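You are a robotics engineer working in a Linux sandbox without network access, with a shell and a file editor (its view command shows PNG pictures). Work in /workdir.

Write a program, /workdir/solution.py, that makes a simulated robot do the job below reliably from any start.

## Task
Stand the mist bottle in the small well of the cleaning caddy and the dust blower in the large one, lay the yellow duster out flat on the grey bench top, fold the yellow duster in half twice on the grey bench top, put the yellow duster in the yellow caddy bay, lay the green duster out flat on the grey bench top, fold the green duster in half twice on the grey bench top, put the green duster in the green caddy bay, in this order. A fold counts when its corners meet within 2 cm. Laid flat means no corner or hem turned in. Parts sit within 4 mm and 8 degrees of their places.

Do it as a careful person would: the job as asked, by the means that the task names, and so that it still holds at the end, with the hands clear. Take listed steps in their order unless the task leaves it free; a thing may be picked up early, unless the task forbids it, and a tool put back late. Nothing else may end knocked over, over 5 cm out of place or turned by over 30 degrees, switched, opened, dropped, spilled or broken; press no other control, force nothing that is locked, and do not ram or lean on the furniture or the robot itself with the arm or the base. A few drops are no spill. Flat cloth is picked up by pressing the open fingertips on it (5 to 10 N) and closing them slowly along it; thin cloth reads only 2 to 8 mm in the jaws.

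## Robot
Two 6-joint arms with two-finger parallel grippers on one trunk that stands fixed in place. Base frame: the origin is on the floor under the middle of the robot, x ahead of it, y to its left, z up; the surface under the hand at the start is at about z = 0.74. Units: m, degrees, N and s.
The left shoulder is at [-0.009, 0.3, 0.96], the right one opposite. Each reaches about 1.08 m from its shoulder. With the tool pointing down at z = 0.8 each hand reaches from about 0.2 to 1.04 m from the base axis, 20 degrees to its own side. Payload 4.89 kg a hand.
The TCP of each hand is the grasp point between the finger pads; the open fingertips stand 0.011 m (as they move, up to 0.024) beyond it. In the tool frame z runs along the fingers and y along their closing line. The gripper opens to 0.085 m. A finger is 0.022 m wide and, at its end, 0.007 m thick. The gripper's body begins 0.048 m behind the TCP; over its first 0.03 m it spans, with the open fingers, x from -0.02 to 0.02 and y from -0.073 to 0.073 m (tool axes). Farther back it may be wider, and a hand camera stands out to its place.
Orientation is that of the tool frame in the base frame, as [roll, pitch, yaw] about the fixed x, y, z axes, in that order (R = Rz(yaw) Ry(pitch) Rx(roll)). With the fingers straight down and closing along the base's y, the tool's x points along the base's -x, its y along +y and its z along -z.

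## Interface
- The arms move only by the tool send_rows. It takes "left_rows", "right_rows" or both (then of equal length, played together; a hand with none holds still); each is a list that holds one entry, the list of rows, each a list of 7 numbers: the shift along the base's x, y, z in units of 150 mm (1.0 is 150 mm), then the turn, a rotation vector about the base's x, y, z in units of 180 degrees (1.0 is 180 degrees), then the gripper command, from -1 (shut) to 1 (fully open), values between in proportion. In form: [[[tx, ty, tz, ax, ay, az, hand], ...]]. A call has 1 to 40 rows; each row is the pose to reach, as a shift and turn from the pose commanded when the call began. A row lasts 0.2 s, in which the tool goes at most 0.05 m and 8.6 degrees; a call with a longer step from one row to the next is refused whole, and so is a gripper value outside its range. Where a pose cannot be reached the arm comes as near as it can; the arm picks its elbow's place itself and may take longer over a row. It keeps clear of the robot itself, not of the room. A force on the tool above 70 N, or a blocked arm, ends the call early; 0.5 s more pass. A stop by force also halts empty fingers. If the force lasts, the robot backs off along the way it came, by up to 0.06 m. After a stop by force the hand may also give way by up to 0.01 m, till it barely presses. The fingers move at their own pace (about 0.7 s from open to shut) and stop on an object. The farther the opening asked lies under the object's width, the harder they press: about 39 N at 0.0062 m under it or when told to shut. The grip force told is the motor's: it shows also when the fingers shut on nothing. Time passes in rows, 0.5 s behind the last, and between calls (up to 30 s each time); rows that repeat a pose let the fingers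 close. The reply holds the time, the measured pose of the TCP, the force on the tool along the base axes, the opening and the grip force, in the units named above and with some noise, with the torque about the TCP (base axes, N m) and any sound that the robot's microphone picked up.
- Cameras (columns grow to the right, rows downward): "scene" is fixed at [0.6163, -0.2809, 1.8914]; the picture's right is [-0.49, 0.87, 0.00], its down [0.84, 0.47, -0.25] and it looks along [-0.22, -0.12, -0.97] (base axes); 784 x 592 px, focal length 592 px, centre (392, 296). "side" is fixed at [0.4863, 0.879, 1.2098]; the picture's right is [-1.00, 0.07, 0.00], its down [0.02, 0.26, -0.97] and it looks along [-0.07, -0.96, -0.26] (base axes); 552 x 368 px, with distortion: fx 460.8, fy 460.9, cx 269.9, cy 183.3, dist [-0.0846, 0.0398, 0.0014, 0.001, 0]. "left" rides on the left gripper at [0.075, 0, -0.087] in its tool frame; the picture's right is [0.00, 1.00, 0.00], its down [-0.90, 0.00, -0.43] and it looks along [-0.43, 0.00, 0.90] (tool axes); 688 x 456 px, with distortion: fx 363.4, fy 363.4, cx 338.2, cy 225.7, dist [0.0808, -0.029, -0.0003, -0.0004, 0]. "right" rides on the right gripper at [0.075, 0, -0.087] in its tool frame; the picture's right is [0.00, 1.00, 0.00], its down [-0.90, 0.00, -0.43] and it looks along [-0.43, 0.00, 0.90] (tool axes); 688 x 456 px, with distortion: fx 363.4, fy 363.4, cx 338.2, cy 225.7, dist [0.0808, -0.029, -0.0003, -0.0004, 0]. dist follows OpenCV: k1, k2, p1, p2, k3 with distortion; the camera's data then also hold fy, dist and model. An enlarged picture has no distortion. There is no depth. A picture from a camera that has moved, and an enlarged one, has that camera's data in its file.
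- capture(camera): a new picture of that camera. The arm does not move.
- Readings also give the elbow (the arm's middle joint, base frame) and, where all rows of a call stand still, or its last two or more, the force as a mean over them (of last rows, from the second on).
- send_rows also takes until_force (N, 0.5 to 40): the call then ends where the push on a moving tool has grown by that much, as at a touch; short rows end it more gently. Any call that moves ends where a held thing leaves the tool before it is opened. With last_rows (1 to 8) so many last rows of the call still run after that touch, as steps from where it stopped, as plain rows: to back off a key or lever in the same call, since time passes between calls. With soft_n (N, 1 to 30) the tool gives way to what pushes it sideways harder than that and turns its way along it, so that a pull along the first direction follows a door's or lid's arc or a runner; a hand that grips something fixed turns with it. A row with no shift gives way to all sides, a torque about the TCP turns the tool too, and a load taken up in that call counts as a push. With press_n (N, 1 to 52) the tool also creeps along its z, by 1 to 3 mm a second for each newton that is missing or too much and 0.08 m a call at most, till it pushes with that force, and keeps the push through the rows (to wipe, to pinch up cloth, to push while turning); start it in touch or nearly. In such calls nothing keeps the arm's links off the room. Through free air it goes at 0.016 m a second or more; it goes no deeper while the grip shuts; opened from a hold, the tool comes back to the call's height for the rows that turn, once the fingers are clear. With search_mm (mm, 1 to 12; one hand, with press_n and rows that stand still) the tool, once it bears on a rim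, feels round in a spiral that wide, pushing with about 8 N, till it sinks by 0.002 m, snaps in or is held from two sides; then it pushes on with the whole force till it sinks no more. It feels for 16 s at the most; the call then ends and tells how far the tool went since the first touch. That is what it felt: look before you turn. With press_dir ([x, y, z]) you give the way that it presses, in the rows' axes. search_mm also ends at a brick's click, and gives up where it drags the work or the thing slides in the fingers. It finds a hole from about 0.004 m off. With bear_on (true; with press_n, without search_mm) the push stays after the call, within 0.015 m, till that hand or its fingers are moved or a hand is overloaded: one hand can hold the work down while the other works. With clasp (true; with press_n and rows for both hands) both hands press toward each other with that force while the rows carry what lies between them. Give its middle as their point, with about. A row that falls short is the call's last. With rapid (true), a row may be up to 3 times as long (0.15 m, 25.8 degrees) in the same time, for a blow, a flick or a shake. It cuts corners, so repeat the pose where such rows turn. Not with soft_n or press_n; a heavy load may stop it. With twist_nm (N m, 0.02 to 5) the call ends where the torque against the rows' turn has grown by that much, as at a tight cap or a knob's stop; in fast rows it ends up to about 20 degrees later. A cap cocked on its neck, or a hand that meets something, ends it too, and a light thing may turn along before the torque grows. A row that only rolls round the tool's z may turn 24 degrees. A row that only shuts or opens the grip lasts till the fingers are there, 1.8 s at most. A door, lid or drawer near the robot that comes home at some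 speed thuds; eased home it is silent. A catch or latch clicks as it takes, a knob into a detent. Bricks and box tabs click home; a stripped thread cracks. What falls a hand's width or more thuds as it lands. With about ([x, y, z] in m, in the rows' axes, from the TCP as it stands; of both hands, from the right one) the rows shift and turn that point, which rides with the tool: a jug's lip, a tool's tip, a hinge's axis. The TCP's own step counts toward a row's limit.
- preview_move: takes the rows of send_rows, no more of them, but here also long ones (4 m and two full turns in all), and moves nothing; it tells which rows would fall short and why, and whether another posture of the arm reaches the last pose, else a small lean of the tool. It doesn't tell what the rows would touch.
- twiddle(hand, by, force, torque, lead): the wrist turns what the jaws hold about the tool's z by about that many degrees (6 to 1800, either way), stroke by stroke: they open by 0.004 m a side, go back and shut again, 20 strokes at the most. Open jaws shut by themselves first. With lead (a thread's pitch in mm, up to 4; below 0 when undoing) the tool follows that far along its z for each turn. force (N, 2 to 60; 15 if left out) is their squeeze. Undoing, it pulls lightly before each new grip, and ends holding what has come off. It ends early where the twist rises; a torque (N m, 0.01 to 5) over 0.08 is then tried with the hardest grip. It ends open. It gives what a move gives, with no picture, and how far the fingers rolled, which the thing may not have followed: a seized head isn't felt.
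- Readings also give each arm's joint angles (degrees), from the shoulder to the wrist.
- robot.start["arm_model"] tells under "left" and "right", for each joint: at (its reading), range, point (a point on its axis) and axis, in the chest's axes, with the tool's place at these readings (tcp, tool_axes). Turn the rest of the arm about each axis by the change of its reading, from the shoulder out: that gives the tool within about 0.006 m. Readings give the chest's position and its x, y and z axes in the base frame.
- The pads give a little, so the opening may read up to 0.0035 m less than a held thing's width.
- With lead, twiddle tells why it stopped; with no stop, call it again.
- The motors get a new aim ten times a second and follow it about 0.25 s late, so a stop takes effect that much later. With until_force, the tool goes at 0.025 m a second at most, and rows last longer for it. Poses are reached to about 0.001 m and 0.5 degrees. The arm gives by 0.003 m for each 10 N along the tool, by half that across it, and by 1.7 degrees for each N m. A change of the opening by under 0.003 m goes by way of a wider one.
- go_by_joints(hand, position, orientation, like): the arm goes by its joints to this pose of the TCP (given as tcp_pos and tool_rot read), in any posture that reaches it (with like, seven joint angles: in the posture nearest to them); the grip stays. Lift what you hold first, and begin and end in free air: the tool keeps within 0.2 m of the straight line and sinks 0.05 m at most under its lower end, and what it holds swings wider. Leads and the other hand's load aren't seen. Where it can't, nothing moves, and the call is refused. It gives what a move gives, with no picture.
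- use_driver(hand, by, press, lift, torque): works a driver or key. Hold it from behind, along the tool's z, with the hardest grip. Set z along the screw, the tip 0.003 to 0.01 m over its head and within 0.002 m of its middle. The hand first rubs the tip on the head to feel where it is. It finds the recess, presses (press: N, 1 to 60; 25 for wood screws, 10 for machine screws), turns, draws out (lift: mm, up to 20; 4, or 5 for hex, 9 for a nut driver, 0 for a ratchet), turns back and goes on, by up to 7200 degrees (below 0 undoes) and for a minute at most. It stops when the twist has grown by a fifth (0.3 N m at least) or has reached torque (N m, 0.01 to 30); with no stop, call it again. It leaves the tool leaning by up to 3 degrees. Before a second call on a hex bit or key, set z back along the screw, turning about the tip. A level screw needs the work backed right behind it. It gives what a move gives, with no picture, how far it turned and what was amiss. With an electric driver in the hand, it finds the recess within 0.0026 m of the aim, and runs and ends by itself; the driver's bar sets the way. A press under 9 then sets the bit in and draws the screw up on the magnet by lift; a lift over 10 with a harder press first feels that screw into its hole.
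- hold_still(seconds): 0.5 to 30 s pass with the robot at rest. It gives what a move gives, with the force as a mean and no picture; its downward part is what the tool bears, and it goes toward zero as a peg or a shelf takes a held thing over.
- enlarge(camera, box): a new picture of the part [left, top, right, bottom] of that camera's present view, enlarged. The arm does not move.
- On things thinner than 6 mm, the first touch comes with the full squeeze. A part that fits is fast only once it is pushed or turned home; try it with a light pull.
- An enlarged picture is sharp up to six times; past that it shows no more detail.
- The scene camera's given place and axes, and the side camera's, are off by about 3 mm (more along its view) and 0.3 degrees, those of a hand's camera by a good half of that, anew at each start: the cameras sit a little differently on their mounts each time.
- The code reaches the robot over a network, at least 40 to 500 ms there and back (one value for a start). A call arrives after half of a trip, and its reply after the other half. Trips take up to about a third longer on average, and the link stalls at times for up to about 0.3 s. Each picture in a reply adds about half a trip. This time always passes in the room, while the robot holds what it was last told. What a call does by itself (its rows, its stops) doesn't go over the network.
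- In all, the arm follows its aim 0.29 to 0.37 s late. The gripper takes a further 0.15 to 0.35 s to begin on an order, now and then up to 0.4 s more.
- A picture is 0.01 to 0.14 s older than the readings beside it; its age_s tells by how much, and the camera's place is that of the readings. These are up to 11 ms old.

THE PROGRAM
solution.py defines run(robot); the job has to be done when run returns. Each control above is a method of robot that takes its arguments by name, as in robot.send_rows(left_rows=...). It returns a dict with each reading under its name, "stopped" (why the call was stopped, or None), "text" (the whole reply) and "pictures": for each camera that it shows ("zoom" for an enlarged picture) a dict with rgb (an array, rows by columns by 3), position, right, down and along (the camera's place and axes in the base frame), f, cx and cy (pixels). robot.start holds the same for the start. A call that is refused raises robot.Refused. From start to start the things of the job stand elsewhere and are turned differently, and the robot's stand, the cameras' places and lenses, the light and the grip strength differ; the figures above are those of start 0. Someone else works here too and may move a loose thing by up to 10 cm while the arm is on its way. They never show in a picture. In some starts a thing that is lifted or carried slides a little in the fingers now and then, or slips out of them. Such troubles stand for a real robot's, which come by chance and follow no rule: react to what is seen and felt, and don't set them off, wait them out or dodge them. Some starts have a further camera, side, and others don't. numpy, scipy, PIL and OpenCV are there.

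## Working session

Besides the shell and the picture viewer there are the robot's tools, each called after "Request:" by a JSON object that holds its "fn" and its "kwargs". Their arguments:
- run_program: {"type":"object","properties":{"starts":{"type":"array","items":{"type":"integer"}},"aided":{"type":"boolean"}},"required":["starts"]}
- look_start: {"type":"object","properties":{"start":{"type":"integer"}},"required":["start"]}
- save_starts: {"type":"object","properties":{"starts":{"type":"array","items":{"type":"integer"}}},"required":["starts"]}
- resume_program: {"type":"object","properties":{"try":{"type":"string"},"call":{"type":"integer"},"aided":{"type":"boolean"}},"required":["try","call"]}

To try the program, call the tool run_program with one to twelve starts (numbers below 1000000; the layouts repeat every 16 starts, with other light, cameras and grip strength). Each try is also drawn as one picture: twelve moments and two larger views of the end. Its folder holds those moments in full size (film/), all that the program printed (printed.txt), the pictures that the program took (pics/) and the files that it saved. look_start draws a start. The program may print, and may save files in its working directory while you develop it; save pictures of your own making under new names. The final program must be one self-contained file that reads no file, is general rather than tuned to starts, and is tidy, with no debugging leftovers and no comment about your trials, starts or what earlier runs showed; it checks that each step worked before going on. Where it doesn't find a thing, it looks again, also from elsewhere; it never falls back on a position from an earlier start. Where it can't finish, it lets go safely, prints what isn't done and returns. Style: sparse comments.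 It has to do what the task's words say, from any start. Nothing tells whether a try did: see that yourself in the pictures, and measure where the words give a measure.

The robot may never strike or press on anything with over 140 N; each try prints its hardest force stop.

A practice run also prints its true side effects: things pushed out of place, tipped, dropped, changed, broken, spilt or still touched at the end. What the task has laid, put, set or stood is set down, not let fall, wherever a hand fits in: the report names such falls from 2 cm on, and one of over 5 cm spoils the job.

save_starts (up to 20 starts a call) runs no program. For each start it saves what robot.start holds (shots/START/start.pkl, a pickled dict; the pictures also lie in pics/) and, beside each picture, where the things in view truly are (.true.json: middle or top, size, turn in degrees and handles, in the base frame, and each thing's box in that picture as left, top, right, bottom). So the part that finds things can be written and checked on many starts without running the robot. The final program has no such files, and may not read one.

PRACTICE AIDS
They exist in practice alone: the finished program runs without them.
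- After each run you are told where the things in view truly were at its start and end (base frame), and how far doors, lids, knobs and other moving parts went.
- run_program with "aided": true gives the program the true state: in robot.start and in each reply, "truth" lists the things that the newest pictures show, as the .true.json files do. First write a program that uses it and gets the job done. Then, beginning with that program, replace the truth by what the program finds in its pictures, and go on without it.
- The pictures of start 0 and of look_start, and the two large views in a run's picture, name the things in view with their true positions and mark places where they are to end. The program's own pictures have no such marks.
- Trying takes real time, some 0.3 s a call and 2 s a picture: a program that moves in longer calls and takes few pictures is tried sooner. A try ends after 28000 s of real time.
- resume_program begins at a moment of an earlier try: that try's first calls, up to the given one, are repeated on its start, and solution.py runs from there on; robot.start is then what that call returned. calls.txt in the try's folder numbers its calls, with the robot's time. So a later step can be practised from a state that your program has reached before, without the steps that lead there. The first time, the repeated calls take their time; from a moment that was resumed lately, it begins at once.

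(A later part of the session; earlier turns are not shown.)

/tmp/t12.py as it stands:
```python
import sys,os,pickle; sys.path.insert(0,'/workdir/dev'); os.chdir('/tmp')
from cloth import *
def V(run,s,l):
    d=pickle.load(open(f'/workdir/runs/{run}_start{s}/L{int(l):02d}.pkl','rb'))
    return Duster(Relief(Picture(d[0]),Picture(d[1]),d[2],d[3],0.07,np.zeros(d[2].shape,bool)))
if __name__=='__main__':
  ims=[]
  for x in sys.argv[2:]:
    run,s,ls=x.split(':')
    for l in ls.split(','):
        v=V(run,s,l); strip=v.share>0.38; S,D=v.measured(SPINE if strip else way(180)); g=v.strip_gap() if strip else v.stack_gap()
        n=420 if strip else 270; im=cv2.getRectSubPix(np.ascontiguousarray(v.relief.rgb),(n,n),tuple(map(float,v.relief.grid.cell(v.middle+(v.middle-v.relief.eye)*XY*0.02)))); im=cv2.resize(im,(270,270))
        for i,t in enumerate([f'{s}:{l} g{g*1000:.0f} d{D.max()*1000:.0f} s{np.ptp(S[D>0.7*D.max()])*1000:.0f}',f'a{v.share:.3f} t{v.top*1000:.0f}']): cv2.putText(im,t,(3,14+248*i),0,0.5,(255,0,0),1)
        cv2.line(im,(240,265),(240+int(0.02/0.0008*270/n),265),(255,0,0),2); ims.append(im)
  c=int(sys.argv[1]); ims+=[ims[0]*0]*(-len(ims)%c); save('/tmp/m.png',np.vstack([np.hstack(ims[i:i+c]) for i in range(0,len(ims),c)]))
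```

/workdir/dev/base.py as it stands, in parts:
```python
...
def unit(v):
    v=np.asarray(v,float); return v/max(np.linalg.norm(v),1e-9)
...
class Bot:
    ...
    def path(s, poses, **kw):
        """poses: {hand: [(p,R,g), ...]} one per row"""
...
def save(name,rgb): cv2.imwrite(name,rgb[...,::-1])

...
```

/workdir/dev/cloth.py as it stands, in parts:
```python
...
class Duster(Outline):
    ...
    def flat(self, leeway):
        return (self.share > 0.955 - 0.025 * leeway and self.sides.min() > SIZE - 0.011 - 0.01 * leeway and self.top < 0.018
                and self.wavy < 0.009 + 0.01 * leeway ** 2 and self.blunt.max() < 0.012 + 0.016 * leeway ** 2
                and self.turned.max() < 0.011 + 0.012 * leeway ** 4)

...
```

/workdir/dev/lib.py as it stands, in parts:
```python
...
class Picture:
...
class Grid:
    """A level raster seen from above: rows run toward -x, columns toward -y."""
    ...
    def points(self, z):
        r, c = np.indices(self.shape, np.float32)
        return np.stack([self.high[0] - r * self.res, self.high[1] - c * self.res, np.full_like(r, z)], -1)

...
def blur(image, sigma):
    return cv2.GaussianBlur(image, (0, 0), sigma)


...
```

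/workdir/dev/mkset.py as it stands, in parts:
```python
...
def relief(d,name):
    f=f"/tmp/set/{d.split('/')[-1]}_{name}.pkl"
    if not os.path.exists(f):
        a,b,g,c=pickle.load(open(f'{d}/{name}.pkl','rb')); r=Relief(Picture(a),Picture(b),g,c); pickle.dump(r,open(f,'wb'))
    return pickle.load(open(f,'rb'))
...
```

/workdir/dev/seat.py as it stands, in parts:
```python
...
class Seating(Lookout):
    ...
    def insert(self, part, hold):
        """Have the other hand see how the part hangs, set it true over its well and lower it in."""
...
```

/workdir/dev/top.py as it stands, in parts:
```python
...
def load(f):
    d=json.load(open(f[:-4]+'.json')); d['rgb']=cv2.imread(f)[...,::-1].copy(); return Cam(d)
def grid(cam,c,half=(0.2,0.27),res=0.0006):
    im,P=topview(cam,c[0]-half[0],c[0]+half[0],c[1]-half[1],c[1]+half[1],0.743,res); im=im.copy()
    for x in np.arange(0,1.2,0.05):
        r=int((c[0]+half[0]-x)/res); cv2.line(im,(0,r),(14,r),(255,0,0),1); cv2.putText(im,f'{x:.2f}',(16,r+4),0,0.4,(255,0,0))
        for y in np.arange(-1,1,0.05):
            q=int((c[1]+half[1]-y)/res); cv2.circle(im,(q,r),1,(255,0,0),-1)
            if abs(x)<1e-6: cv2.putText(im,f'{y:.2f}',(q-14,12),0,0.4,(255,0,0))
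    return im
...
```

View /tmp/m.png

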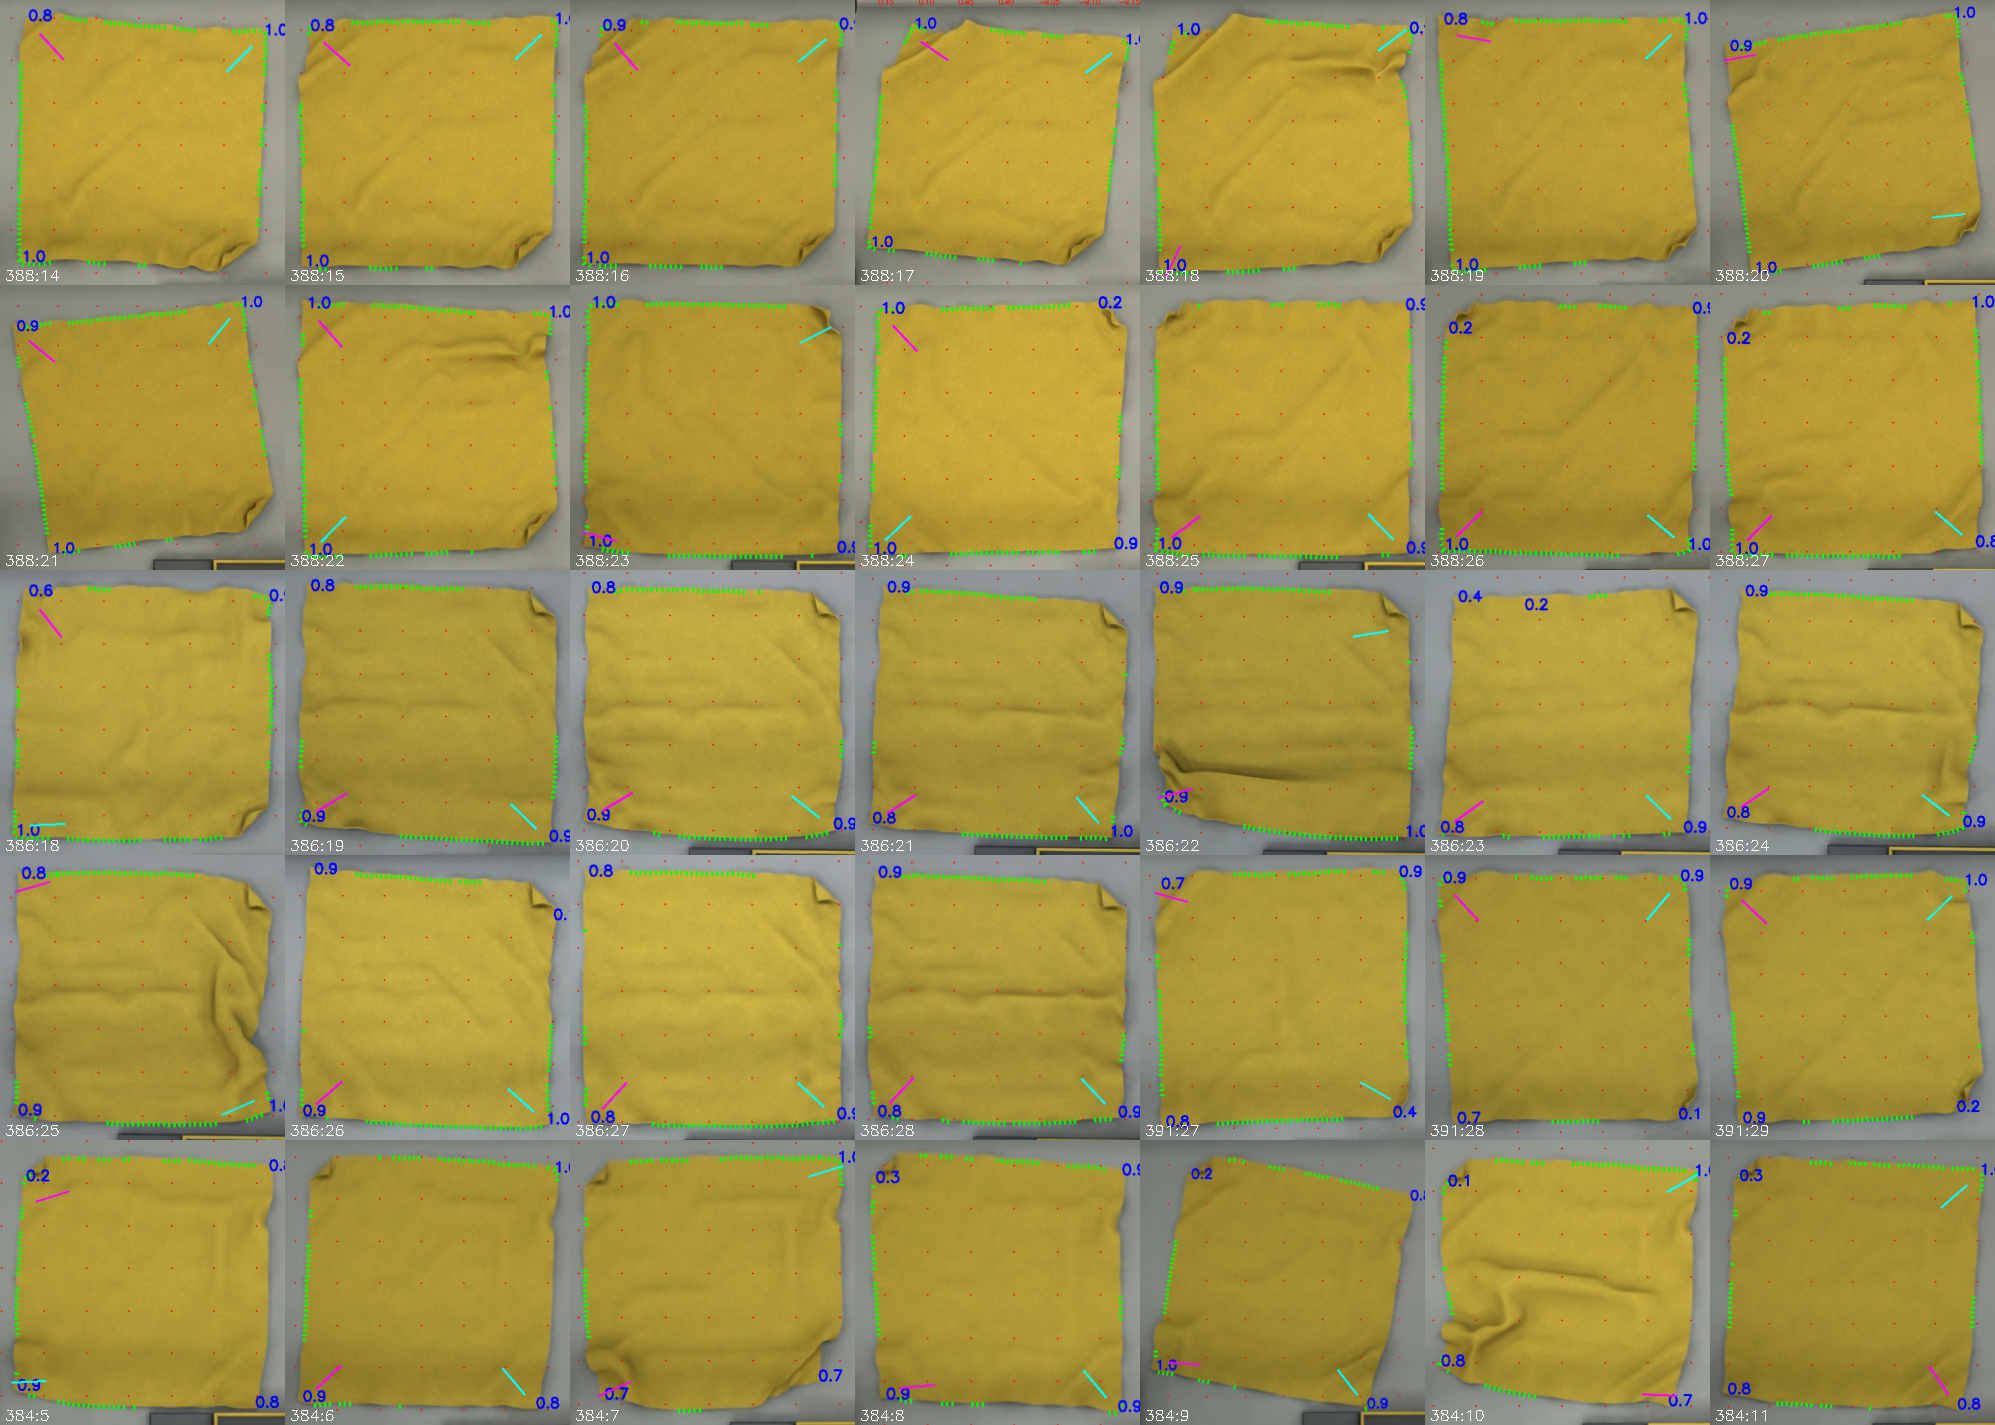

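```bash
cd /workdir; grep -a -l -E "CURE|brush|FLIP" runs/*/log.txt | cut -d/ -f2 | cut -d_ -f1 | uniq -c; grep -n -i -A32 "def brush\|def cure\|def untuck" dev/cloth_025.py dev/cloth_028.py dev/cloth_029.py dev/exp025.txt | cut -c1-190 | head -70; python3 dev/story.py 029 | cut -c1-700
```

```text
      9 019
      8 024
      6 025
      5 028
      7 029
dev/cloth_025.py:491:    def brush(self, v, k, angles):
dev/cloth_025.py-492-        """Hold the duster's middle and brush outward over corner k, which opens it if it is turned up."""
dev/cloth_025.py-493-        depth, out = np.clip(v.blunt[k], 0.008, 0.04), unit(v.square[k] - v.square.mean(0))
dev/cloth_025.py-494-        for angle in angles:
dev/cloth_025.py-495-            u = turn(UP, angle * np.sign(out[0] * out[1])) @ out
dev/cloth_025.py-496-            start = v.tips[k] - out * depth - u * 0.018
dev/cloth_025.py-497-            if self.stroke(v, [start, start - u * 0.15], [u * (2 * depth + 0.032), 0 * u], 5):
dev/cloth_025.py-498-                return True
dev/cloth_025.py-499-        return False
dev/cloth_025.py-500-
dev/cloth_025.py-501-    def flatten(self, colour, folded, tries=60):
dev/cloth_025.py-502-        """Work the duster till it lies flat; give the look that shows it so."""
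dev/cloth_025.py-503-        strokes, brushed, rounds, idle, mishaps, best, width = 0, 0, 0, 0, 0, 0.0, 0.0
dev/cloth_025.py-504-        for _ in range(tries):
dev/cloth_025.py-505-            if time.time() - T0 > P['limit']: raise TimeoutError  #D
dev/cloth_025.py-506-            try:
dev/cloth_025.py-507-                if self.astray:
dev/cloth_025.py-508-                    self.fetch(colour, *(P['light'] if folded and not mishaps else (0.045, 7)))
dev/cloth_025.py-509-                    folded = False
dev/cloth_025.py-510-                v = self.look(colour)
dev/cloth_025.py-511-                if v.flat(np.clip(rounds / 16 - 0.1, 0, 1)):
dev/cloth_025.py-512-                    return v
dev/cloth_025.py-513-                flip = False
dev/cloth_025.py-514-                if v.share > 0.8 and v.sides.min() > SIZE - 0.075:
dev/cloth_025.py-515-                    strokes, rounds, k = strokes + 1, rounds + 1, int(np.argmax(v.turned))
dev/cloth_025.py-516-                    if v.turned[k] > 0.011 and (strokes > 1 or v.share > 0.94):
dev/cloth_025.py-517-                        brushed += 1
dev/cloth_025.py-518-                        flip = brushed > 2
dev/cloth_025.py-519-                        if not flip and self.brush(v, k, (0, 20, 35) if brushed == 1 else (35, -20, 0)):
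dev/cloth_025.py-520-                            continue
dev/cloth_025.py-521-                    if not flip and strokes <= (3 if v.wavy > 0.022 else 6) and self.smooth(v):
dev/cloth_025.py-522-                        continue
dev/cloth_025.py-523-                diagonal = width > 0.25 and v.share < 0.6
--
dev/cloth_028.py:497:    def brush(self, v, k, angles):
dev/cloth_028.py-498-        """Hold the duster's middle and brush outward over corner k, which opens it if it is turned up."""
dev/cloth_028.py-499-        depth, out = np.clip(v.blunt[k], 0.008, 0.04), unit(v.square[k] - v.square.mean(0))
dev/cloth_028.py-500-        for angle in angles:
dev/cloth_028.py-501-            u = turn(UP, angle * np.sign(out[0] * out[1])) @ out
dev/cloth_028.py-502-            start = v.tips[k] - out * depth - u * 0.018
dev/cloth_028.py-503-            if self.stroke(v, [start, start - u * 0.15], [u * (2 * depth + 0.032), 0 * u], 5):
dev/cloth_028.py-504-                return True
dev/cloth_028.py-505-        return False
dev/cloth_028.py-506-
dev/cloth_028.py-507-    def flatten(self, colour, folded, tries=60):
dev/cloth_028.py-508-        """Work the duster till it lies flat; give the look that shows it so."""
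dev/cloth_028.py-509-        strokes, brushed, rounds, idle, mishaps, best, width, smoothed = 0, 0, 0, 0, 0, 0.0, 0.0, []
dev/cloth_028.py-510-        for _ in range(tries):
dev/cloth_028.py-511-            if time.time() - T0 > P['limit']: raise TimeoutError  #D
dev/cloth_028.py-512-            try:
dev/cloth_028.py-513-                if self.astray:
dev/cloth_028.py-514-                    self.fetch(colour, *(LIGHT if folded and not mishaps else (0.045, 7)))
dev/cloth_028.py-515-                    folded = False
dev/cloth_028.py-516-                v = self.look(colour)
dev/cloth_028.py-517-                if v.flat(np.clip(rounds / 16 - 0.1, 0, 1)):
dev/cloth_028.py-518-                    return v
dev/cloth_028.py-519-                flip = False
dev/cloth_028.py-520-                if v.share > 0.8 and v.sides.min() > SIZE - 0.075:
dev/cloth_028.py-521-                    strokes, rounds, k = strokes + 1, rounds + 1, int(np.argmax(v.turned))
dev/cloth_028.py-522-                    if v.turned[k] > 0.011 and (strokes > 1 or v.share > 0.94):
dev/cloth_028.py-523-                        brushed += 1
dev/cloth_028.py-524-                        flip = brushed > 2
dev/cloth_028.py-525-                        if not flip and self.brush(v, k, (0, 20, 35) if brushed == 1 else (35, -20, 0)):
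dev/cloth_028.py-526-                            continue
dev/cloth_028.py-527-                    smoothed = smoothed * (strokes > 1) + [v.share]
dev/cloth_028.py-528-                    if not flip and strokes <= 6 and np.sum(np.diff(smoothed) < 0.01) < 2 and self.smooth(v):
dev/cloth_028.py-529-                        continue
--
dev/cloth_029.py:496:    def brush(self, v, k, angles):
dev/cloth_029.py-497-        """Hold the duster's middle and brush outward over corner k, which opens it if it is turned up."""
320 [639|2695|c281] STEPyellow [01:0.20] T [02:0.44] 17- [03:0.66] 20- [04:0.96] d [05:0.98] tilt30 FOLD1 [06:0.51 g6] tilt10 FOLD2(0.042,0.026,14) C2.9/2.8 [07:0.25 g13] STOW [08:0.24] BAY11/0 [09:0.25] T M(the duster is out of) TIGHT [11:0.44] T M(the duster is out of) M(the duster is out of) M(the duster is out of) TIGHT [13:0.46] T M(the duster is out of) M(the duster is out of) M(the duster is out of) TIGHT [15:0.43] T M(the duster is out of) M(the duster is out of) M(the duster is out of) TIGHT [17:0.44] T M(the duster is out of) CRASH
322 [831|2426|c376] STEPyellow [01:0.20] T [02:0.27] l 30- [03:0.44] 14+ [04:0.37] l 14+ [05:0.41] l T [06:0.32] 25- [07:0.35] l 26- [08:0.42] 10+ [09:0.47] l 14+ [10:0.74] 18- [11:0.84] d [12:0.90] d d [13:0.96] tilt30 FOLD1 [14:0.50 g7] tilt26 FOLD2(0.042,0.026,14) C1.9/2.9 [15:0.27 g62] [16:0.27] l M(the cloth is not in) [17:0.27] T [18:0.41] 25- [19:0.52] 18+ [20:0.86] d d [21:0.91] brush [22:0.85] brush [23:0.85] FLIP M(the cloth is not in) [24:0.80] 16- [25:0.91] d d [26:0.93] d d TIGHT [27:0.95] d d CRASH
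323 [855|2233|c377] STEPyellow [01:0.20] T [02:0.36] 17- [03:0.46] 17+ [04:0.74] 21- [05:0.98] tilt30 FOLD1 [06:0.50 g3] M(the fold is out of) [07:0.51] l M(the cloth is not in) [08:0.48] 19+ [09:0.45] l T [10:0.47] 25- [11:0.74] 20+ TIGHT [12:0.96] d [13:0.99] tilt30 FOLD1 [14:0.50 g2] M(the fold is out of) [15:0.50] l 22+ TIGHT [16:0.94] d d [17:0.90] cannot brush TIGHT [18:0.83] brush TIGHT [19:0.90] cannot d cannot [20:0.96] tilt30 FOLD1 [21:0.51 g22] M(the fold is out of) [22:0.51] l 23+ TIGHT [23:0.94] brush TIGHT [24:0.88] brush [25:0.91] FLIP 20- [26:0.70] 21- [27:0.99] d [28:0.97] tilt30 FOLD1 [29:0.50 g3] M(the fold is out of)
324 [872|2472|c380] STEPyellow [01:0.21] T [02:0.35] 11+ [03:0.68] 21- [04:0.93] d cannot [05:0.96] d [06:0.92] d [07:1.00] tilt30 FOLD1 [08:0.51 g17] M(the fold is out of) [09:0.51] l 26+ M(the cloth is not in) T [10:0.35] 20- [11:0.49] l T M(stopped in row 21 (rig) [12:0.31] T [13:0.47] 17- [14:0.48] l 25+ [15:0.49] l T [16:0.41] 24- [17:0.43] l 18+ [18:0.77] 21- [19:0.94] d d [20:0.94] d [21:0.98] tilt30 FOLD1 [22:0.50 g2] M(the fold is out of) [23:0.50] l 22+ [24:0.47] l 22+ [25:0.87] 21- [26:0.96] d d [27:0.96] tilt30 FOLD1 [28:0.50 g8] M(the fold is out of)
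329 [846|2453|c386] STEPyellow [01:0.20] T [02:0.24] l 19+ [03:0.31] 14+ [04:0.28] l 30- [05:0.35] l 25+ [06:0.71] 19- [07:0.89] d cannot [08:0.94] brush [09:0.81] cannot cannot cannot d cannot [10:0.90] FLIP 21- [11:0.73] 18- [12:0.90] cannot cannot d d [13:0.92] cannot brush [14:0.88] brush [15:0.89] FLIP 24- [16:0.67] 17- [17:0.91] d d [18:0.90] d [19:0.90] brush [20:0.87] 23- [21:0.92] d [22:0.91] d d [23:0.94] tilt30 FOLD1 [24:0.49 g1] M(the fold is out of) [25:0.49] l 24+ [26:0.48] l 25+ TIGHT [27:0.82] cannot d d [28:0.81] d d CRASH
332 [800|2545|c382] STEPyellow [01:0.20] T [02:0.32] 21+ [03:0.63] 14- [04:0.83] 20+ [05:0.99] d [06:1.00] tilt30 FOLD1 [07:0.51 g4] tilt26 FOLD2(0.042,0.026,14) C2.8/2.5 [08:0.27 g34] STOW [09:0.26] BAY24/0 [10:0.27] T [11:0.31] 19- [12:0.33] l 22- [13:0.42] 10+ [14:0.52] 23- [15:0.96] cannot d d [16:1.00] tilt30 FOLD1 [17:0.51 g11] tilt26 FOLD2(0.042,0.026,14) C4.4/3.1 [18:0.25 g15] STOW [19:0.25] BAY16/0 [20:0.25] T [21:0.28] l 14- [22:0.39] M(the cloth is not in) [23:0.36] 21+ [24:0.50] 20- [25:0.46] l 20+ CRASH
333 [759|2495|c339] STEPyellow [01:0.20] T [02:0.20] l 30+ [03:0.39] 27- M(the cloth is not in) [04:0.37] 15- [05:0.32] l T [06:0.38] 24- [07:0.68] 20+ [08:0.99] tilt30 FOLD1 [09:0.50 g8] M(the fold is out of) [10:0.50] l 24- M(stopped in row 9 (left) [11:0.45] 18+ [12:0.46] l T M(stopped in row 23 (lef) [13:0.28] T [14:0.44] 20- [15:0.78] 21+ [16:0.94] d [17:0.98] tilt30 FOLD1 [18:0.50 g3] M(the fold is out of) [19:0.50] l 22+ TIGHT [20:0.99] tilt30 FOLD1 [21:0.51 g6] M(the fold is out of) [22:0.50] l 24- M(stopped in row 9 (left) [23:0.48] 22+ TIGHT [24:0.46] l T [25:0.39] 19- CRASH
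336 [864|2507|c359] STEPyellow [01:0.21] T [02:0.41] 22+ [03:0.40] l 23- [04:0.44] l T [05:0.61] 17+ [06:0.94] cannot brush [07:0.91] d d [08:0.98] tilt30 FOLD1 [09:0.50 g4] M(the fold is out of) [10:0.50] l 38+ TIGHT [11:0.42] l 14- [12:0.49] l T [13:0.46] 13+ [14:0.49] l 22- [15:0.93] cannot d d [16:0.90] d TIGHT [17:0.99] tilt30 FOLD1 [18:0.50 g10] M(the fold is out of) [19:0.50] l 25- M(the cloth is not in) T [20:0.46] 20+ [21:0.39] l T [22:0.35] 20- [23:0.44] 23+ [24:0.47] l 23+ [25:0.53] 18- CRASH
339 [836|2434|c359] STEPyellow [01:0.20] T [02:0.30] 25- [03:0.45] 16+ [04:0.52] 27- [05:0.55] 16+ [06:0.94] d [07:0.89] cannot brush TIGHT [08:0.93] d [09:1.01] tilt30 FOLD1 [10:0.51 g12] M(the fold is out of) [11:0.51] l 22- [12:0.49] l M(the cloth is not in) [13:0.46] M(the cloth is not in) [14:0.47] T [15:0.39] 12+ TIGHT [16:0.41] l 19- [17:0.77] 20+ [18:0.98] d [19:0.99] tilt30 FOLD1 [20:0.50 g3] M(the fold is out of) [21:0.50] l 23+ TIGHT [22:0.98] d d TIGHT [23:1.01] tilt30 FOLD1 [24:0.50 g8] M(the fold is out of) [25:0.50] l M(stopped in row 3 (righ) [26:0.49] 22- M(stopped in row 10 (lef) [27:0.45] T [28:0.39] 14+ CRASH
340 [822|2499|c366] STEPyellow [01:0.21] T [02:0.19] l 22+ [03:0.32] 22- [04:0.40] 19- [05:0.42] l 21- M(stopped in row 9 (righ) [06:0.85] d [07:0.86] brush [08:0.78] 16- [09:0.90] d [10:0.92] d [11:0.92] d [12:0.92] 22- [13:0.94] d [14:0.81] cannot brush TIGHT [15:0.80] cannot d cannot [16:0.81] 19- [17:0.95] tilt30 FOLD1 [18:0.49 g0] M(the fold is out of) [19:0.49] l 25- M(stopped in row 9 (left) T [20:0.44] 21+ [21:0.36] l T [22:0.39] 21+ [23:0.34] l 22- [24:0.45] 19+ [25:0.41] l 23- [26:0.48] l T [27:0.48] 20+ CRASH
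348 [776|2524|c331] STEPyellow [01:0.20] T [02:0.16] l 20+ [03:0.23] l M(the cloth is not in) [04:0.24] 15- [05:0.35] 15- [06:0.38] l 17- [07:0.45] 12+ [08:0.70] 15- [09:0.66] 15- [10:0.60] 23- [11:0.81] d d [12:0.85] brush [13:0.79] 19+ [14:0.89] d d [15:0.93] d d [16:0.96] tilt30 FOLD1 [17:0.49 g0] tilt26 FOLD2(0.042,0.026,14) C4.1/3.0 [18:0.25 g6] STOW [19:0.25] BAY17/0 [20:0.25] T [21:0.24] l 7- [22:0.24] l 12- CRASH
349 [729|2462|c333] STEPyellow [01:0.20] T [02:0.21] l M(the cloth is not in) [03:0.20] 16- [04:0.36] 21- [05:0.66] 23- [06:0.97] tilt30 FOLD1 [07:0.50 g8] M(the fold is out of) [08:0.50] l 23- M(stopped in row 9 (righ) [09:0.40] 27+ TIGHT [10:0.37] l M(the cloth is not in) [11:0.36] 23- [12:0.39] l T [13:0.39] 22+ [14:0.50] 20- [15:0.75] 24- [16:0.62] 17- [17:0.52] T TIGHT [18:0.47] 15+ [19:0.49] l 19- [20:0.43] l T [21:0.40] 6- [22:0.31] l 24+ [23:0.32] l T CRASH
```

```bash
cd /workdir; cat > /tmp/ear.py <<'E'
import sys; sys.path.insert(0,'/tmp')
from t12 import *
ims=[]
for x in sys.argv[3:]:
    s,ls=x.split(':')
    for l in ls.split(','):
        run=sys.argv[2]; v=V(run,s,l); k=int(np.argmax(v.blunt*(v.keen<60)+1e-3*v.blunt)); c=at(v.quad[k]+unit(v.quad.mean(0)-v.quad[k])*0.035,TOP)
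        d=pickle.load(open(f'/workdir/runs/{run}_start{s}/L{int(l):02d}.pkl','rb'))
        g=Grid(c[:2]-0.05,c[:2]+0.05,0.0004); im=Picture(d[0]).flat(g,TOP+0.004).astype(np.float32)[:250,:250]; sh=blur(im,1.2); im=np.clip(sh+1.5*(sh-blur(im,8)),0,255).astype(np.uint8)
        cell=v.relief.grid.cell(g.points(TOP)).astype(np.float32)[:250,:250]; h=cv2.remap(v.relief.height*v.relief.mask,cell[...,0],cell[...,1],1)
        col=cv2.applyColorMap(np.clip(h/0.03*255,0,255).astype(np.uint8),cv2.COLORMAP_TURBO)[...,::-1]
        cv2.putText(im,f'{s}:{l} b{v.blunt[k]*1000:.0f}',(4,14),0,0.5,(255,0,0),1); ims.append(np.vstack([im,col]))
c=int(sys.argv[1]); ims+=[ims[0]*0]*(-len(ims)%c); save('/tmp/m.png',np.vstack([np.hstack(ims[i:i+c]) for i in range(0,len(ims),c)]))
E
python3 /tmp/ear.py 8 031 388:14,20,25,30 386:17,19,26 384:6,11,20,25 391:13,17,29 390:19,27,33 392:19,24,28 387:23,28 393:16 389:19
```

```text
(no output)
```

View /tmp/m.png

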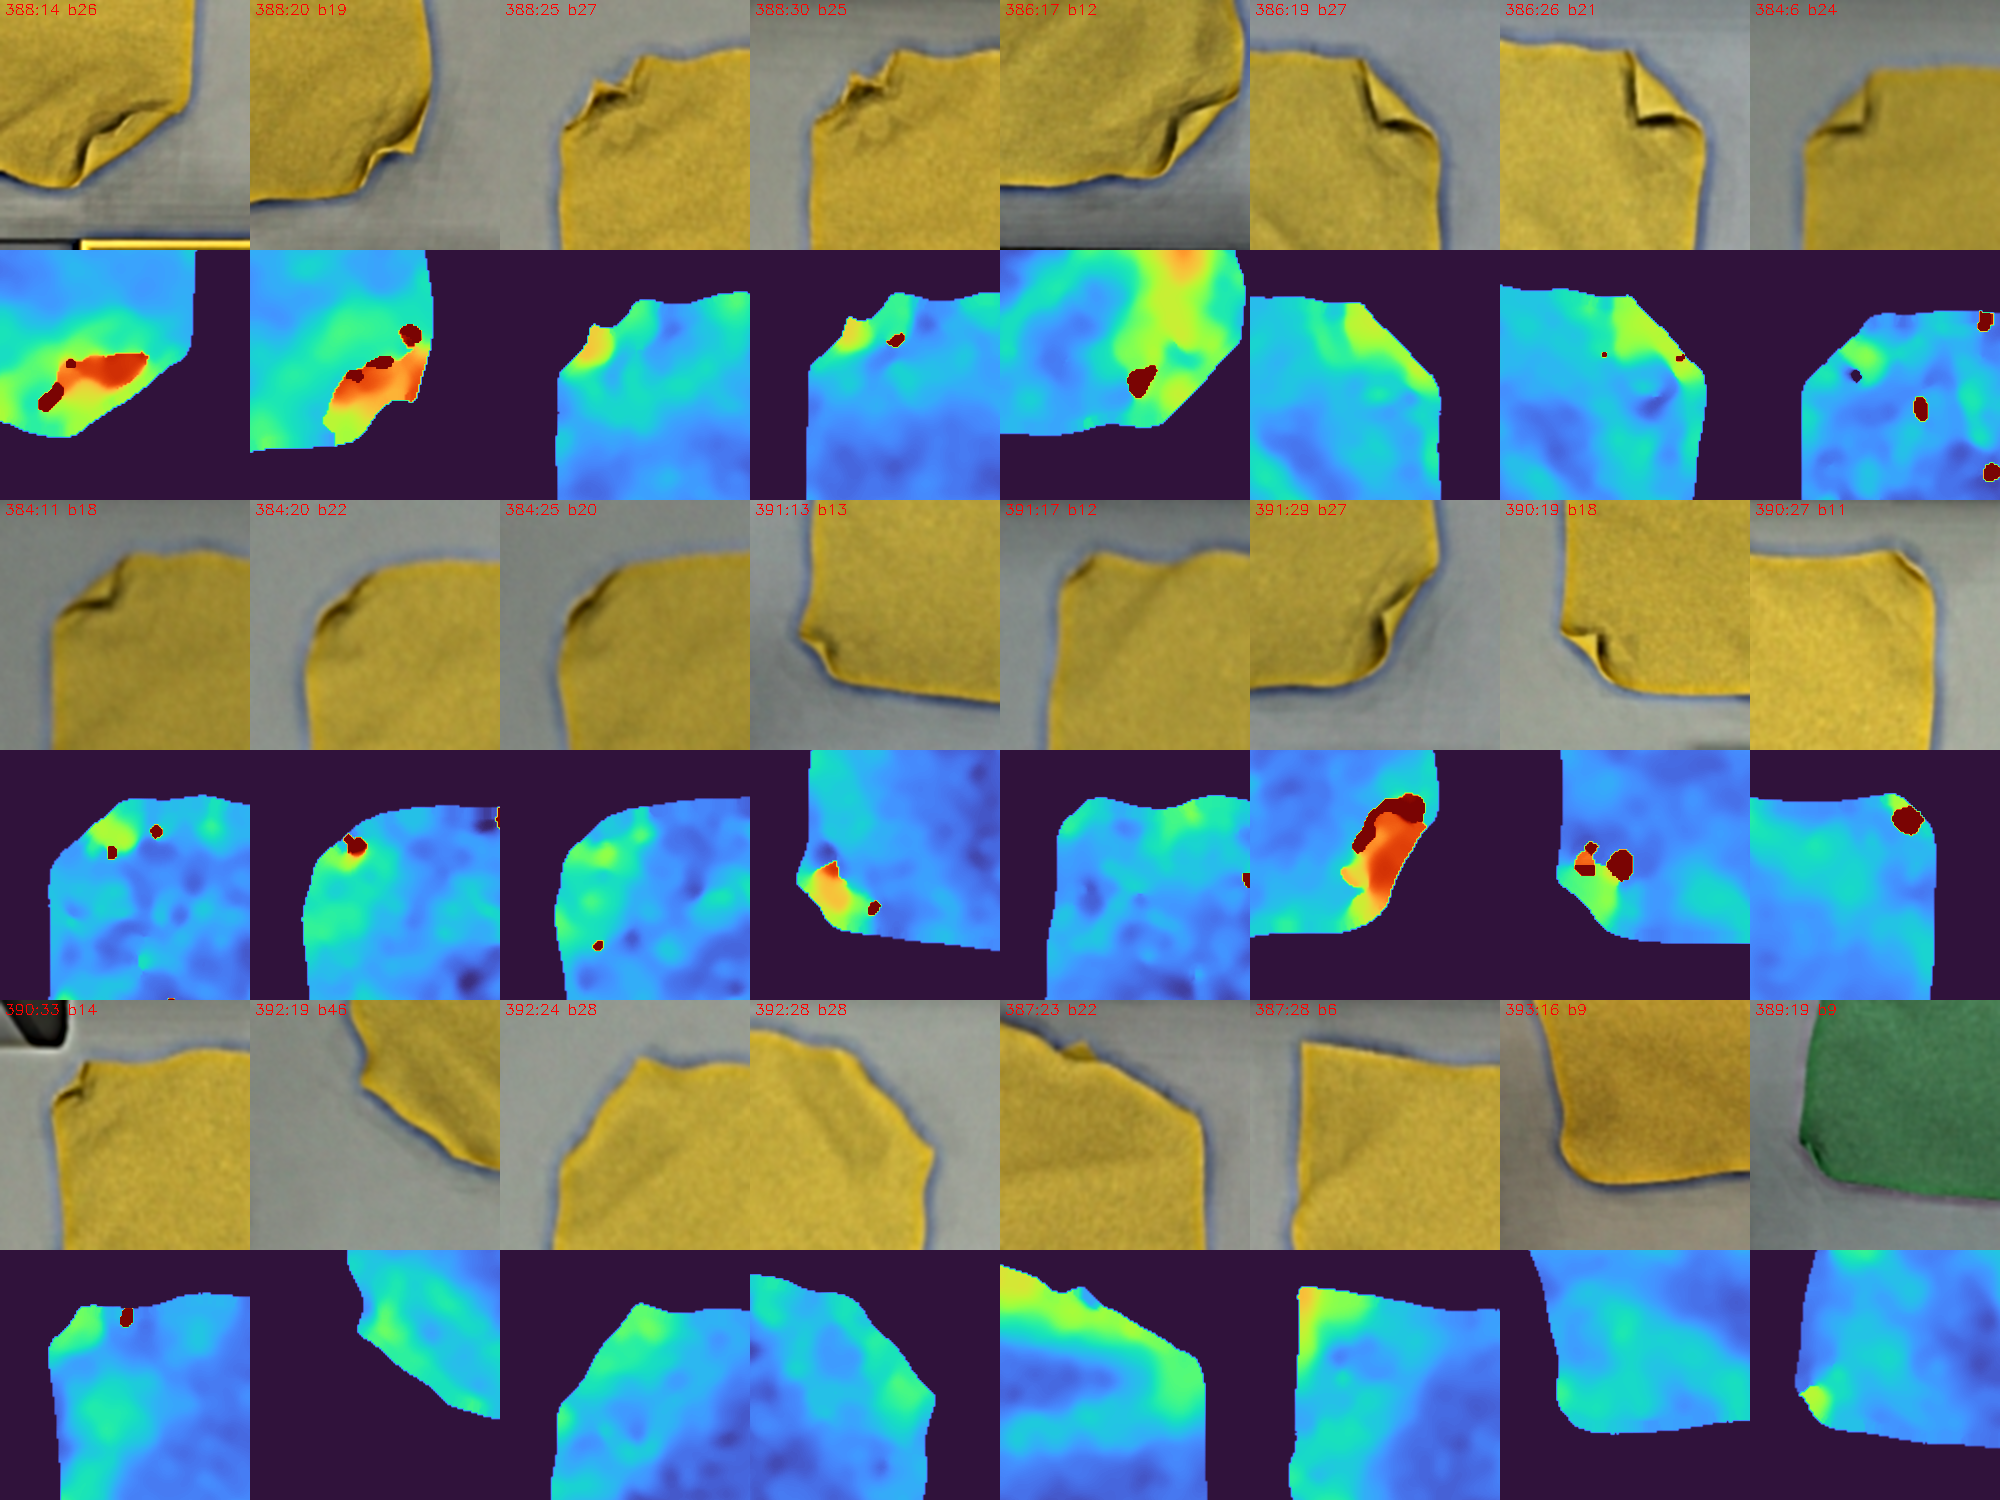

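```bash
cd /workdir; for r in 024 025 026 027 028 029 030; do echo == $r; python3 dev/story.py $r | grep -o -E "^[0-9]+ |FOLD2[^ ]* (C[0-9./]+ |v[^ ]+ )*(M\([^)]*\) )?\[[^]]*\]|( v[0-9A-Za-z]+:[0-9.]+)+" | tr '\n' ' ' | cut -c1-1500; echo; done; grep -n -B2 -A28 "TRY" dev/exp025.txt | head -80
```

```text
== 024
208  FOLD2 C4.6/3.6 [08:0.26] FOLD2 C3.8/4.2 [22:0.26 g29] 211  FOLD2 C3.1/3.3 [12:0.26 g26] FOLD2 C4.3/4.0 [21:0.25] 213  FOLD2 C5.3/6.3 [10:0.27 g33] FOLD2 C4.2/3.4 [28:0.24 g13] 218  FOLD2 C3.4/3.4 [11:0.27] FOLD2 C3.8/3.1 [30:0.26 g35] 220  FOLD2 C4.8/2.4 [12:0.25 g13] 223  FOLD2 C4.1/6.5 [13:0.25 g38] 227  FOLD2 C2.8/3.2 [08:0.25] 228  230  FOLD2 C4.0/3.3 [12:0.26 g38] FOLD2 C3.7/3.3 [25:0.25 g20] 235  FOLD2 C4.1/3.3 [18:0.22 g5] 237  FOLD2 C3.5/8.3 [12:0.27 g37] 239  FOLD2 C4.6/3.1 [26:0.24 g17] 

== 025
240  241  242  243  244  245  246  247  248  249  250  251  

== 026

== 027

== 028
256  FOLD2(0.042,0.015,7,0) C3.4/2.4 [12:0.51 g327] FOLD2(0.032,0.021,9,0.006) C3.1/2.1 [13:0.50 g323] FOLD2(0.055,0.021,9,0.006) C4.6/3.6 [14:0.49 g324] FOLD2(0.042,0.021,7,0.02) C3.6/2.7 [15:0.49 g330] FOLD2(0.042,0.015,9,0.006) C2.6/2.9 [16:0.28 g53] 258  FOLD2(0.042,0.021,7,0.006) C3.7/3.0 [10:0.50 g296] FOLD2(0.042,0.015,7,0.006) C5.0/4.2 [11:0.50 g298] FOLD2(0.042,0.021,12,0.006) C3.8/3.3 [12:0.50 g298] FOLD2(0.042,0.015,7,0) C4.8/3.3 [13:0.50 g294] FOLD2(0.042,0.015,9,0.006) C4.3/3.4 [14:0.25 g13] 259  FOLD2(0.042,0.021,12,0.006) C3.3/2.9 [08:0.51 g313] FOLD2(0.042,0.015,7,0) C3.3/3.4 [09:0.50 g306] FOLD2(0.032,0.021,9,0.006) C2.1/2.9 [10:0.51 g309] FOLD2(0.055,0.021,9,0.006) C3.3/3.3 [11:0.51 g306] FOLD2(0.042,0.021,9,0.006) C3.6/2.7 [12:0.27 g35] 265  FOLD2(0.042,0.021,7,0.006) C4.2/3.1 [15:0.48 g288] FOLD2(0.042,0.015,7,0.006) C3.9/3.5 [16:0.48 g290] FOLD2(0.042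,0.021,12,0.006) C2.5/9.0 [17:0.47 g280] FOLD2(0.042,0.015,7,0) C2.0/3.3 [19:0.49 g297] FOLD2(0.042,0.021,9,0.006) C2.6/3.2 [20:0.29 g68] 269  FOLD2(0.042,0.015,7,0.006) C9.2/3.1 [09:0.50 g323] FOLD2(0.042,0.021,12,0.006) C10.3/3.9 [10:0.50 g312] FOLD2(0.042,0.015,7,0) C3.6/3.0 [11:0.49 g302] FOLD2(0.032,0.021,9,0.006) C3.6/3.6 [12:0.49 g305] FOLD2(0.042,0.021,9,0.006) C10.3/4.0 [13:0.25 g27] 272  FOLD2(0.042,0.015,9,0.006) C2.6/2.9 [08:0.28 g67] FOLD2(0.042,0.021,9,0.006) C3.4/3.6 [17:0.24 g10] 275  FOLD2(0.042,0.015,9,0.006) C2.7/3.1 [13:0.25 g14] 276  FOLD2(0.042,0.015,9,0.006) C3.6/2.3 [09:0.27 g31] 284  

== 029
320  FOLD2(0.042,0.026,14) C2.9/2.8 [07:0.25 g13] 322  FOLD2(0.042,0.026,14) C1.9/2.9 [15:0.27 g62] 323  324  329  332  FOLD2(0.042,0.026,14) C2.8/2.5 [08:0.27 g34] FOLD2(0.042,0.026,14) C4.4/3.1 [18:0.25 g15] 333  336  339  340  348  FOLD2(0.042,0.026,14) C4.1/3.0 [18:0.25 g6] 349  

== 030
352  FOLD2(0.042,0.026,14) C2.9/2.8 [16:0.26 g16] 354  FOLD2(0.042,0.026,22) C2.6/3.2 C3.3/3.2 [07:0.26 g37] 355  FOLD2(0.042,0.026,22) C2.4/3.1 C2.4/2.3 C2.3/2.5 [08:0.25 g14] 358  FOLD2(0.042,0.026,22) C4.1/3.0 [07:0.25 g12] 361  FOLD2(0.042,0.026,14) C2.8/3.5 [08:0.27 g37] 366  FOLD2(0.042,0.026,22) C3.1/3.2 [14:0.26 g28] 368  FOLD2(0.032,0.026,22) C2.3/1.3 C2.4/2.8 C3.1/2.8 [08:0.27 g42] 370  FOLD2(0.032,0.026,14) C2.2/1.9 C2.9/3.1 [08:0.26 g26] 371  FOLD2(0.032,0.026,14) C1.5/1.9 C2.4/2.1 C2.4/3.3 [07:0.30 g64] 372  381  FOLD2(0.032,0.026,22) C1.4/2.5 C1.9/3.1 C3.1/2.9 [08:0.25 g21] 382  
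Traceback (most recent call last):
  File "/workdir/dev/story.py", line 30, in <module>
    print(d.split('start')[-1],last,' '.join(out).replace('trail','T'))
                               ^^^^
NameError: name 'last' is not defined. Did you mean: 'list'?
Traceback (most recent call last):
  File "/workdir/dev/story.py", line 30, in <module>
    print(d.split('start')[-1],last,' '.join(out).replace('trail','T'))
                               ^^^^
NameError: name 'last' is not defined. Did you mean: 'list'?
```

```bash
cd /workdir; grep -n "^P = " dev/cloth_024.py dev/cloth_028.py; grep -n -A24 "def second_fold" dev/cloth_024.py; grep -n -A26 "def pinch" dev/cloth_024.py;  grep -n -A18 "def first_fold" dev/cloth_024.py; grep -n -A22 "def second_fold" dev/cloth_028.py; grep -a -h -A12 "FOLD 2" runs/024_start208/log.txt | cut -c1-170 | head -14
```

```text
dev/cloth_024.py:5:P = dict(tilt2=25, limit=1e9, gap=0.02)  #D
dev/cloth_028.py:6:P = dict(opening=0.042, inset=0.018, bias=0.004, pace=0.006, force=9, limit=1e9, gap=0.02)  #D
605:    def second_fold(self, v, opening=0.07):
606-        """Fold the strip; only a wide pinch takes both layers at its open side."""
607-        k = v.facing(SKEW)
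608-        spine, edge = v.halfway(k, 0.0), v.halfway(k + 2, 0.0)
609-        u = unit(spine - edge)
610-        across = cross(u, UP)
611-        spots = [Spot(spine - u * 0.011 - across * 0.009, across, 0, 0, -u * 0.13), Spot(edge + u * 0.014 - across * 0.009, across, 0, 0)]
612-        plan, course = self.folding(spots, across, vec(self.near + 0.075, self.mid, 0), way(180), P['tilt2'], 0.05, opening)
613-        self.mark(v, 'fold', plan); log('FOLD', 2)  #D
614-        self.pinch(plan, opening, force=7)
615-        log('CATCH', self.a.width('left'), self.a.width('right'))  #D
616-        self.lay(plan, course)
617-        self.watch_caddy()
618-
619-    def stow(self, colour, v, opening=0.065):
620-        """Take the folded duster by its spine and lay it in its bay."""
621-        k, z = v.facing(way(180)), FELT + 0.006
622-        inner, ahead = cross(UP, unit(v.quad[(k + 1) % 4] - v.quad[k])), -self.caddy.R[:, 0]
623-        course = functools.partial(self.laying, spin=wrap(heading(-ahead) - heading(inner)), spine=self.bay(colour) + ahead * 0.042,
624-                                   ahead=ahead, length=0.11, tilt=0, drag=0, z=TOP + 0.01)
625-        for _, plan in self.plans([[Spot(v.halfway(k, inset), inner, 20 * inset) for inset in (0.02, 0.028)]], opening, z):
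626-            (hand, _), = plan.items()
627-            steps = course(plan)
628-            if (self.clearance({hand: [step[hand] for step in steps]}, {OTHER[hand]: self.rest(OTHER[hand])[0], **steps[0]}) > 0
629-                    and self.route(self.above(plan, opening, z))[0] > 0):
204:    def pinch(self, plan, opening, z=FELT, force=6, alone=True):
205-        """Pinch up a pleat; with shift the inner finger stays where it is."""
206-        a = self.a
207-        self.travel({h: goal for h, goal in self.above(plan, opening, z).items() if alone or h in plan})
208-        self.press(plan, force)
209-        for h in plan: log('pressed', state(a, h))  #D
210-        a.play({h: [(a.pos(h) + s.inner * s.shift * opening / 2 * f, a.rot(h), jaw(opening * (1 - f)))
211-                    for f in np.linspace(0, 1, 2 + int(opening / 0.006))[1:]] for h, s in plan.items()}, press_n=force)
212-        weak = [h for h in plan if a.now[h + '_finger_force'] < 22]
213-        if weak:
214-            a.play({h: [(a.pos(h), a.rot(h), g) for g in (jaw(max(0.0032, a.width(h) + 0.0005)), SHUT)] for h in weak})
215-        for h in plan: log('pinched', state(a, h))  #D
216-        self.check(plan)
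217-
218-    def unpinch(self, inner, opening, more=0.0):
219-        """Press the pleat's foot on the bench and draw it out flat with the outer finger."""
220-        a = self.a
221-        self.press(inner, 4)
222-        for h in inner: log('landed', state(a, h))  #D
223-        a.play({h: [(a.pos(h) - d * (opening / 2 + more) * f - a.rot(h)[:, 2] * (tip(opening * f) - tip(0)), a.rot(h), jaw(opening * f))
224-                    for f in np.linspace(0, 1, 8)[1:]] for h, d in inner.items()}, press_n=4)
225-        for h in inner: log('unpinched', state(a, h))  #D
226-
227-    def holding(self, hand):
228-        return self.a.grip[hand] == SHUT and self.a.width(hand) > 0.00025
229-
230-    def check(self, hands, stopped=None):
594:    def first_fold(self, v, opening=0.04):
595-        """Fold the duster into a slanting strip, which both arms can reach."""
596-        k = v.facing(way(0))
597-        ends = [v.halfway(k + j, 0.014) for j in (1, 3)]
598-        across = unit(cross(ends[0] - ends[1], UP))
599-        plan, course = self.folding([Spot(p - across * 0.002, across, 0, 0) for p in ends], across,
600-                                    vec(self.near + 0.17, self.mid, 0) + SKEW * 0.07, SKEW, 20, 0.07, opening)
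601-        self.mark(v, 'fold', plan); log('FOLD', 1)  #D
602-        self.pinch(plan, opening, force=9)
603-        self.lay(plan, course)
604-
605-    def second_fold(self, v, opening=0.07):
606-        """Fold the strip; only a wide pinch takes both layers at its open side."""
607-        k = v.facing(SKEW)
608-        spine, edge = v.halfway(k, 0.0), v.halfway(k + 2, 0.0)
609-        u = unit(spine - edge)
610-        across = cross(u, UP)
611-        spots = [Spot(spine - u * 0.011 - across * 0.009, across, 0, 0, -u * 0.13), Spot(edge + u * 0.014 - across * 0.009, across, 0, 0)]
612-        plan, course = self.folding(spots, across, vec(self.near + 0.075, self.mid, 0), way(180), P['tilt2'], 0.05, opening)
616:    def second_fold(self, v, opening=0.042):
617-        """Fold the strip across, its spine toward the robot."""
618-        opening = P['opening']  #D
619-        k = v.facing(SKEW)
620-        spine, hems = v.halfway(k, 0.013), v.halfway(k + 2, P['inset'])
621-        u = unit(spine - hems)
622-        across = cross(u, UP)
623-        spots = [Spot(p - across * P['bias'], across, 0, 0, slant) for p, slant in ((spine, -u * 0.13), (hems, u * 0.01))]
624-        plan, course = self.folding(spots, across, vec(self.near + 0.075, self.mid, 0), way(180), 25, 0.05, opening)
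625-        self.mark(v, 'fold', plan); log('FOLD', 2, P['opening'], P['inset'], P['force'], P['pace'])  #D
626-        self.pinch(plan, opening, force=P['force'])
627-        log('CATCH', self.a.width('left'), self.a.width('right'))  #D
628-        if P.get('hook') and P['hook'](plan): return  #D
629-        self.lay(plan, course)
630-
631-    def stow(self, colour, v, opening=0.065):
632-        """Take the folded duster by its spine and lay it in its bay."""
633-        k, z = v.facing(way(180)), FELT + 0.006
634-        inner, ahead = cross(UP, unit(v.quad[(k + 1) % 4] - v.quad[k])), -self.caddy.R[:, 0]
635-        course = functools.partial(self.laying, spin=wrap(heading(-ahead) - heading(inner)), spine=self.bay(colour) + ahead * 0.042,
636-                                   ahead=ahead, length=0.11, tilt=0, drag=0, z=TOP + 0.01)
637-        for _, plan in self.plans([[Spot(v.halfway(k, inset), inner, 20 * inset) for inset in (0.02, 0.028)]], opening, z):
638-            (hand, _), = plan.items()
[404|893|c150] FOLD 2
[414|906|c152] pressed right [0.8945, -0.0768, 0.7586] [179.8, -16.1, 106.6] F[-0.25, -0.59, 4.63] w=0.073 ff=1.6
[414|906|c152] pressed left [0.861, 0.0453, 0.7596] [-179.9, 16.0, 106.4] F[-0.63, 1.03, 5.79] w=0.0708 ff=2.1
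[427|959|c154] pinched right [0.8952, -0.0789, 0.7676] [179.6, -16.0, 106.5] F[-0.15, 0.2, 1.08] w=0.0036 ff=29.9
[427|959|c154] pinched left [0.86, 0.0473, 0.7676] [179.7, 16.3, 106.3] F[0.23, -0.25, 1.41] w=0.0046 ff=29.8
[427|959|c154] CATCH 0.0046 0.0036
[431|977|c156] tauten 0.0005794 1.658
[431|977|c156] hung right [0.8959, -0.0809, 0.8988] [178.6, -16.1, 106.8] F[0.8, 1.5, 0.2] w=0.0036 ff=29.8
[431|977|c156] hung left [0.8594, 0.0484, 0.898] [-179.4, 15.9, 106.5] F[0.3, -2.1, -0.1] w=0.0046 ff=29.5
[436|1011|c158] laid right [0.7505, -0.0676, 0.7728] [155.5, -14.4, 96.5] F[0.7, 1.1, 0.2] w=0.0036 ff=30.0
[436|1011|c158] laid left [0.7509, 0.0673, 0.7746] [155.3, 14.7, 83.4] F[-0.6, -1.9, 3.2] w=0.0046 ff=30.2
[444|1028|c162] caddy 0.6956 [0.486,-0.157,0.74] -0.4848
[451|1036|c166] look L08 right area 0.2626 sides [0.15,0.141,0.149,0.171] top 0.06085 wavy 0.01864 blunt [0.018,0.006,0.014,0.019] keen [66.,65.,34.,55.] gaps 1 1
--
```

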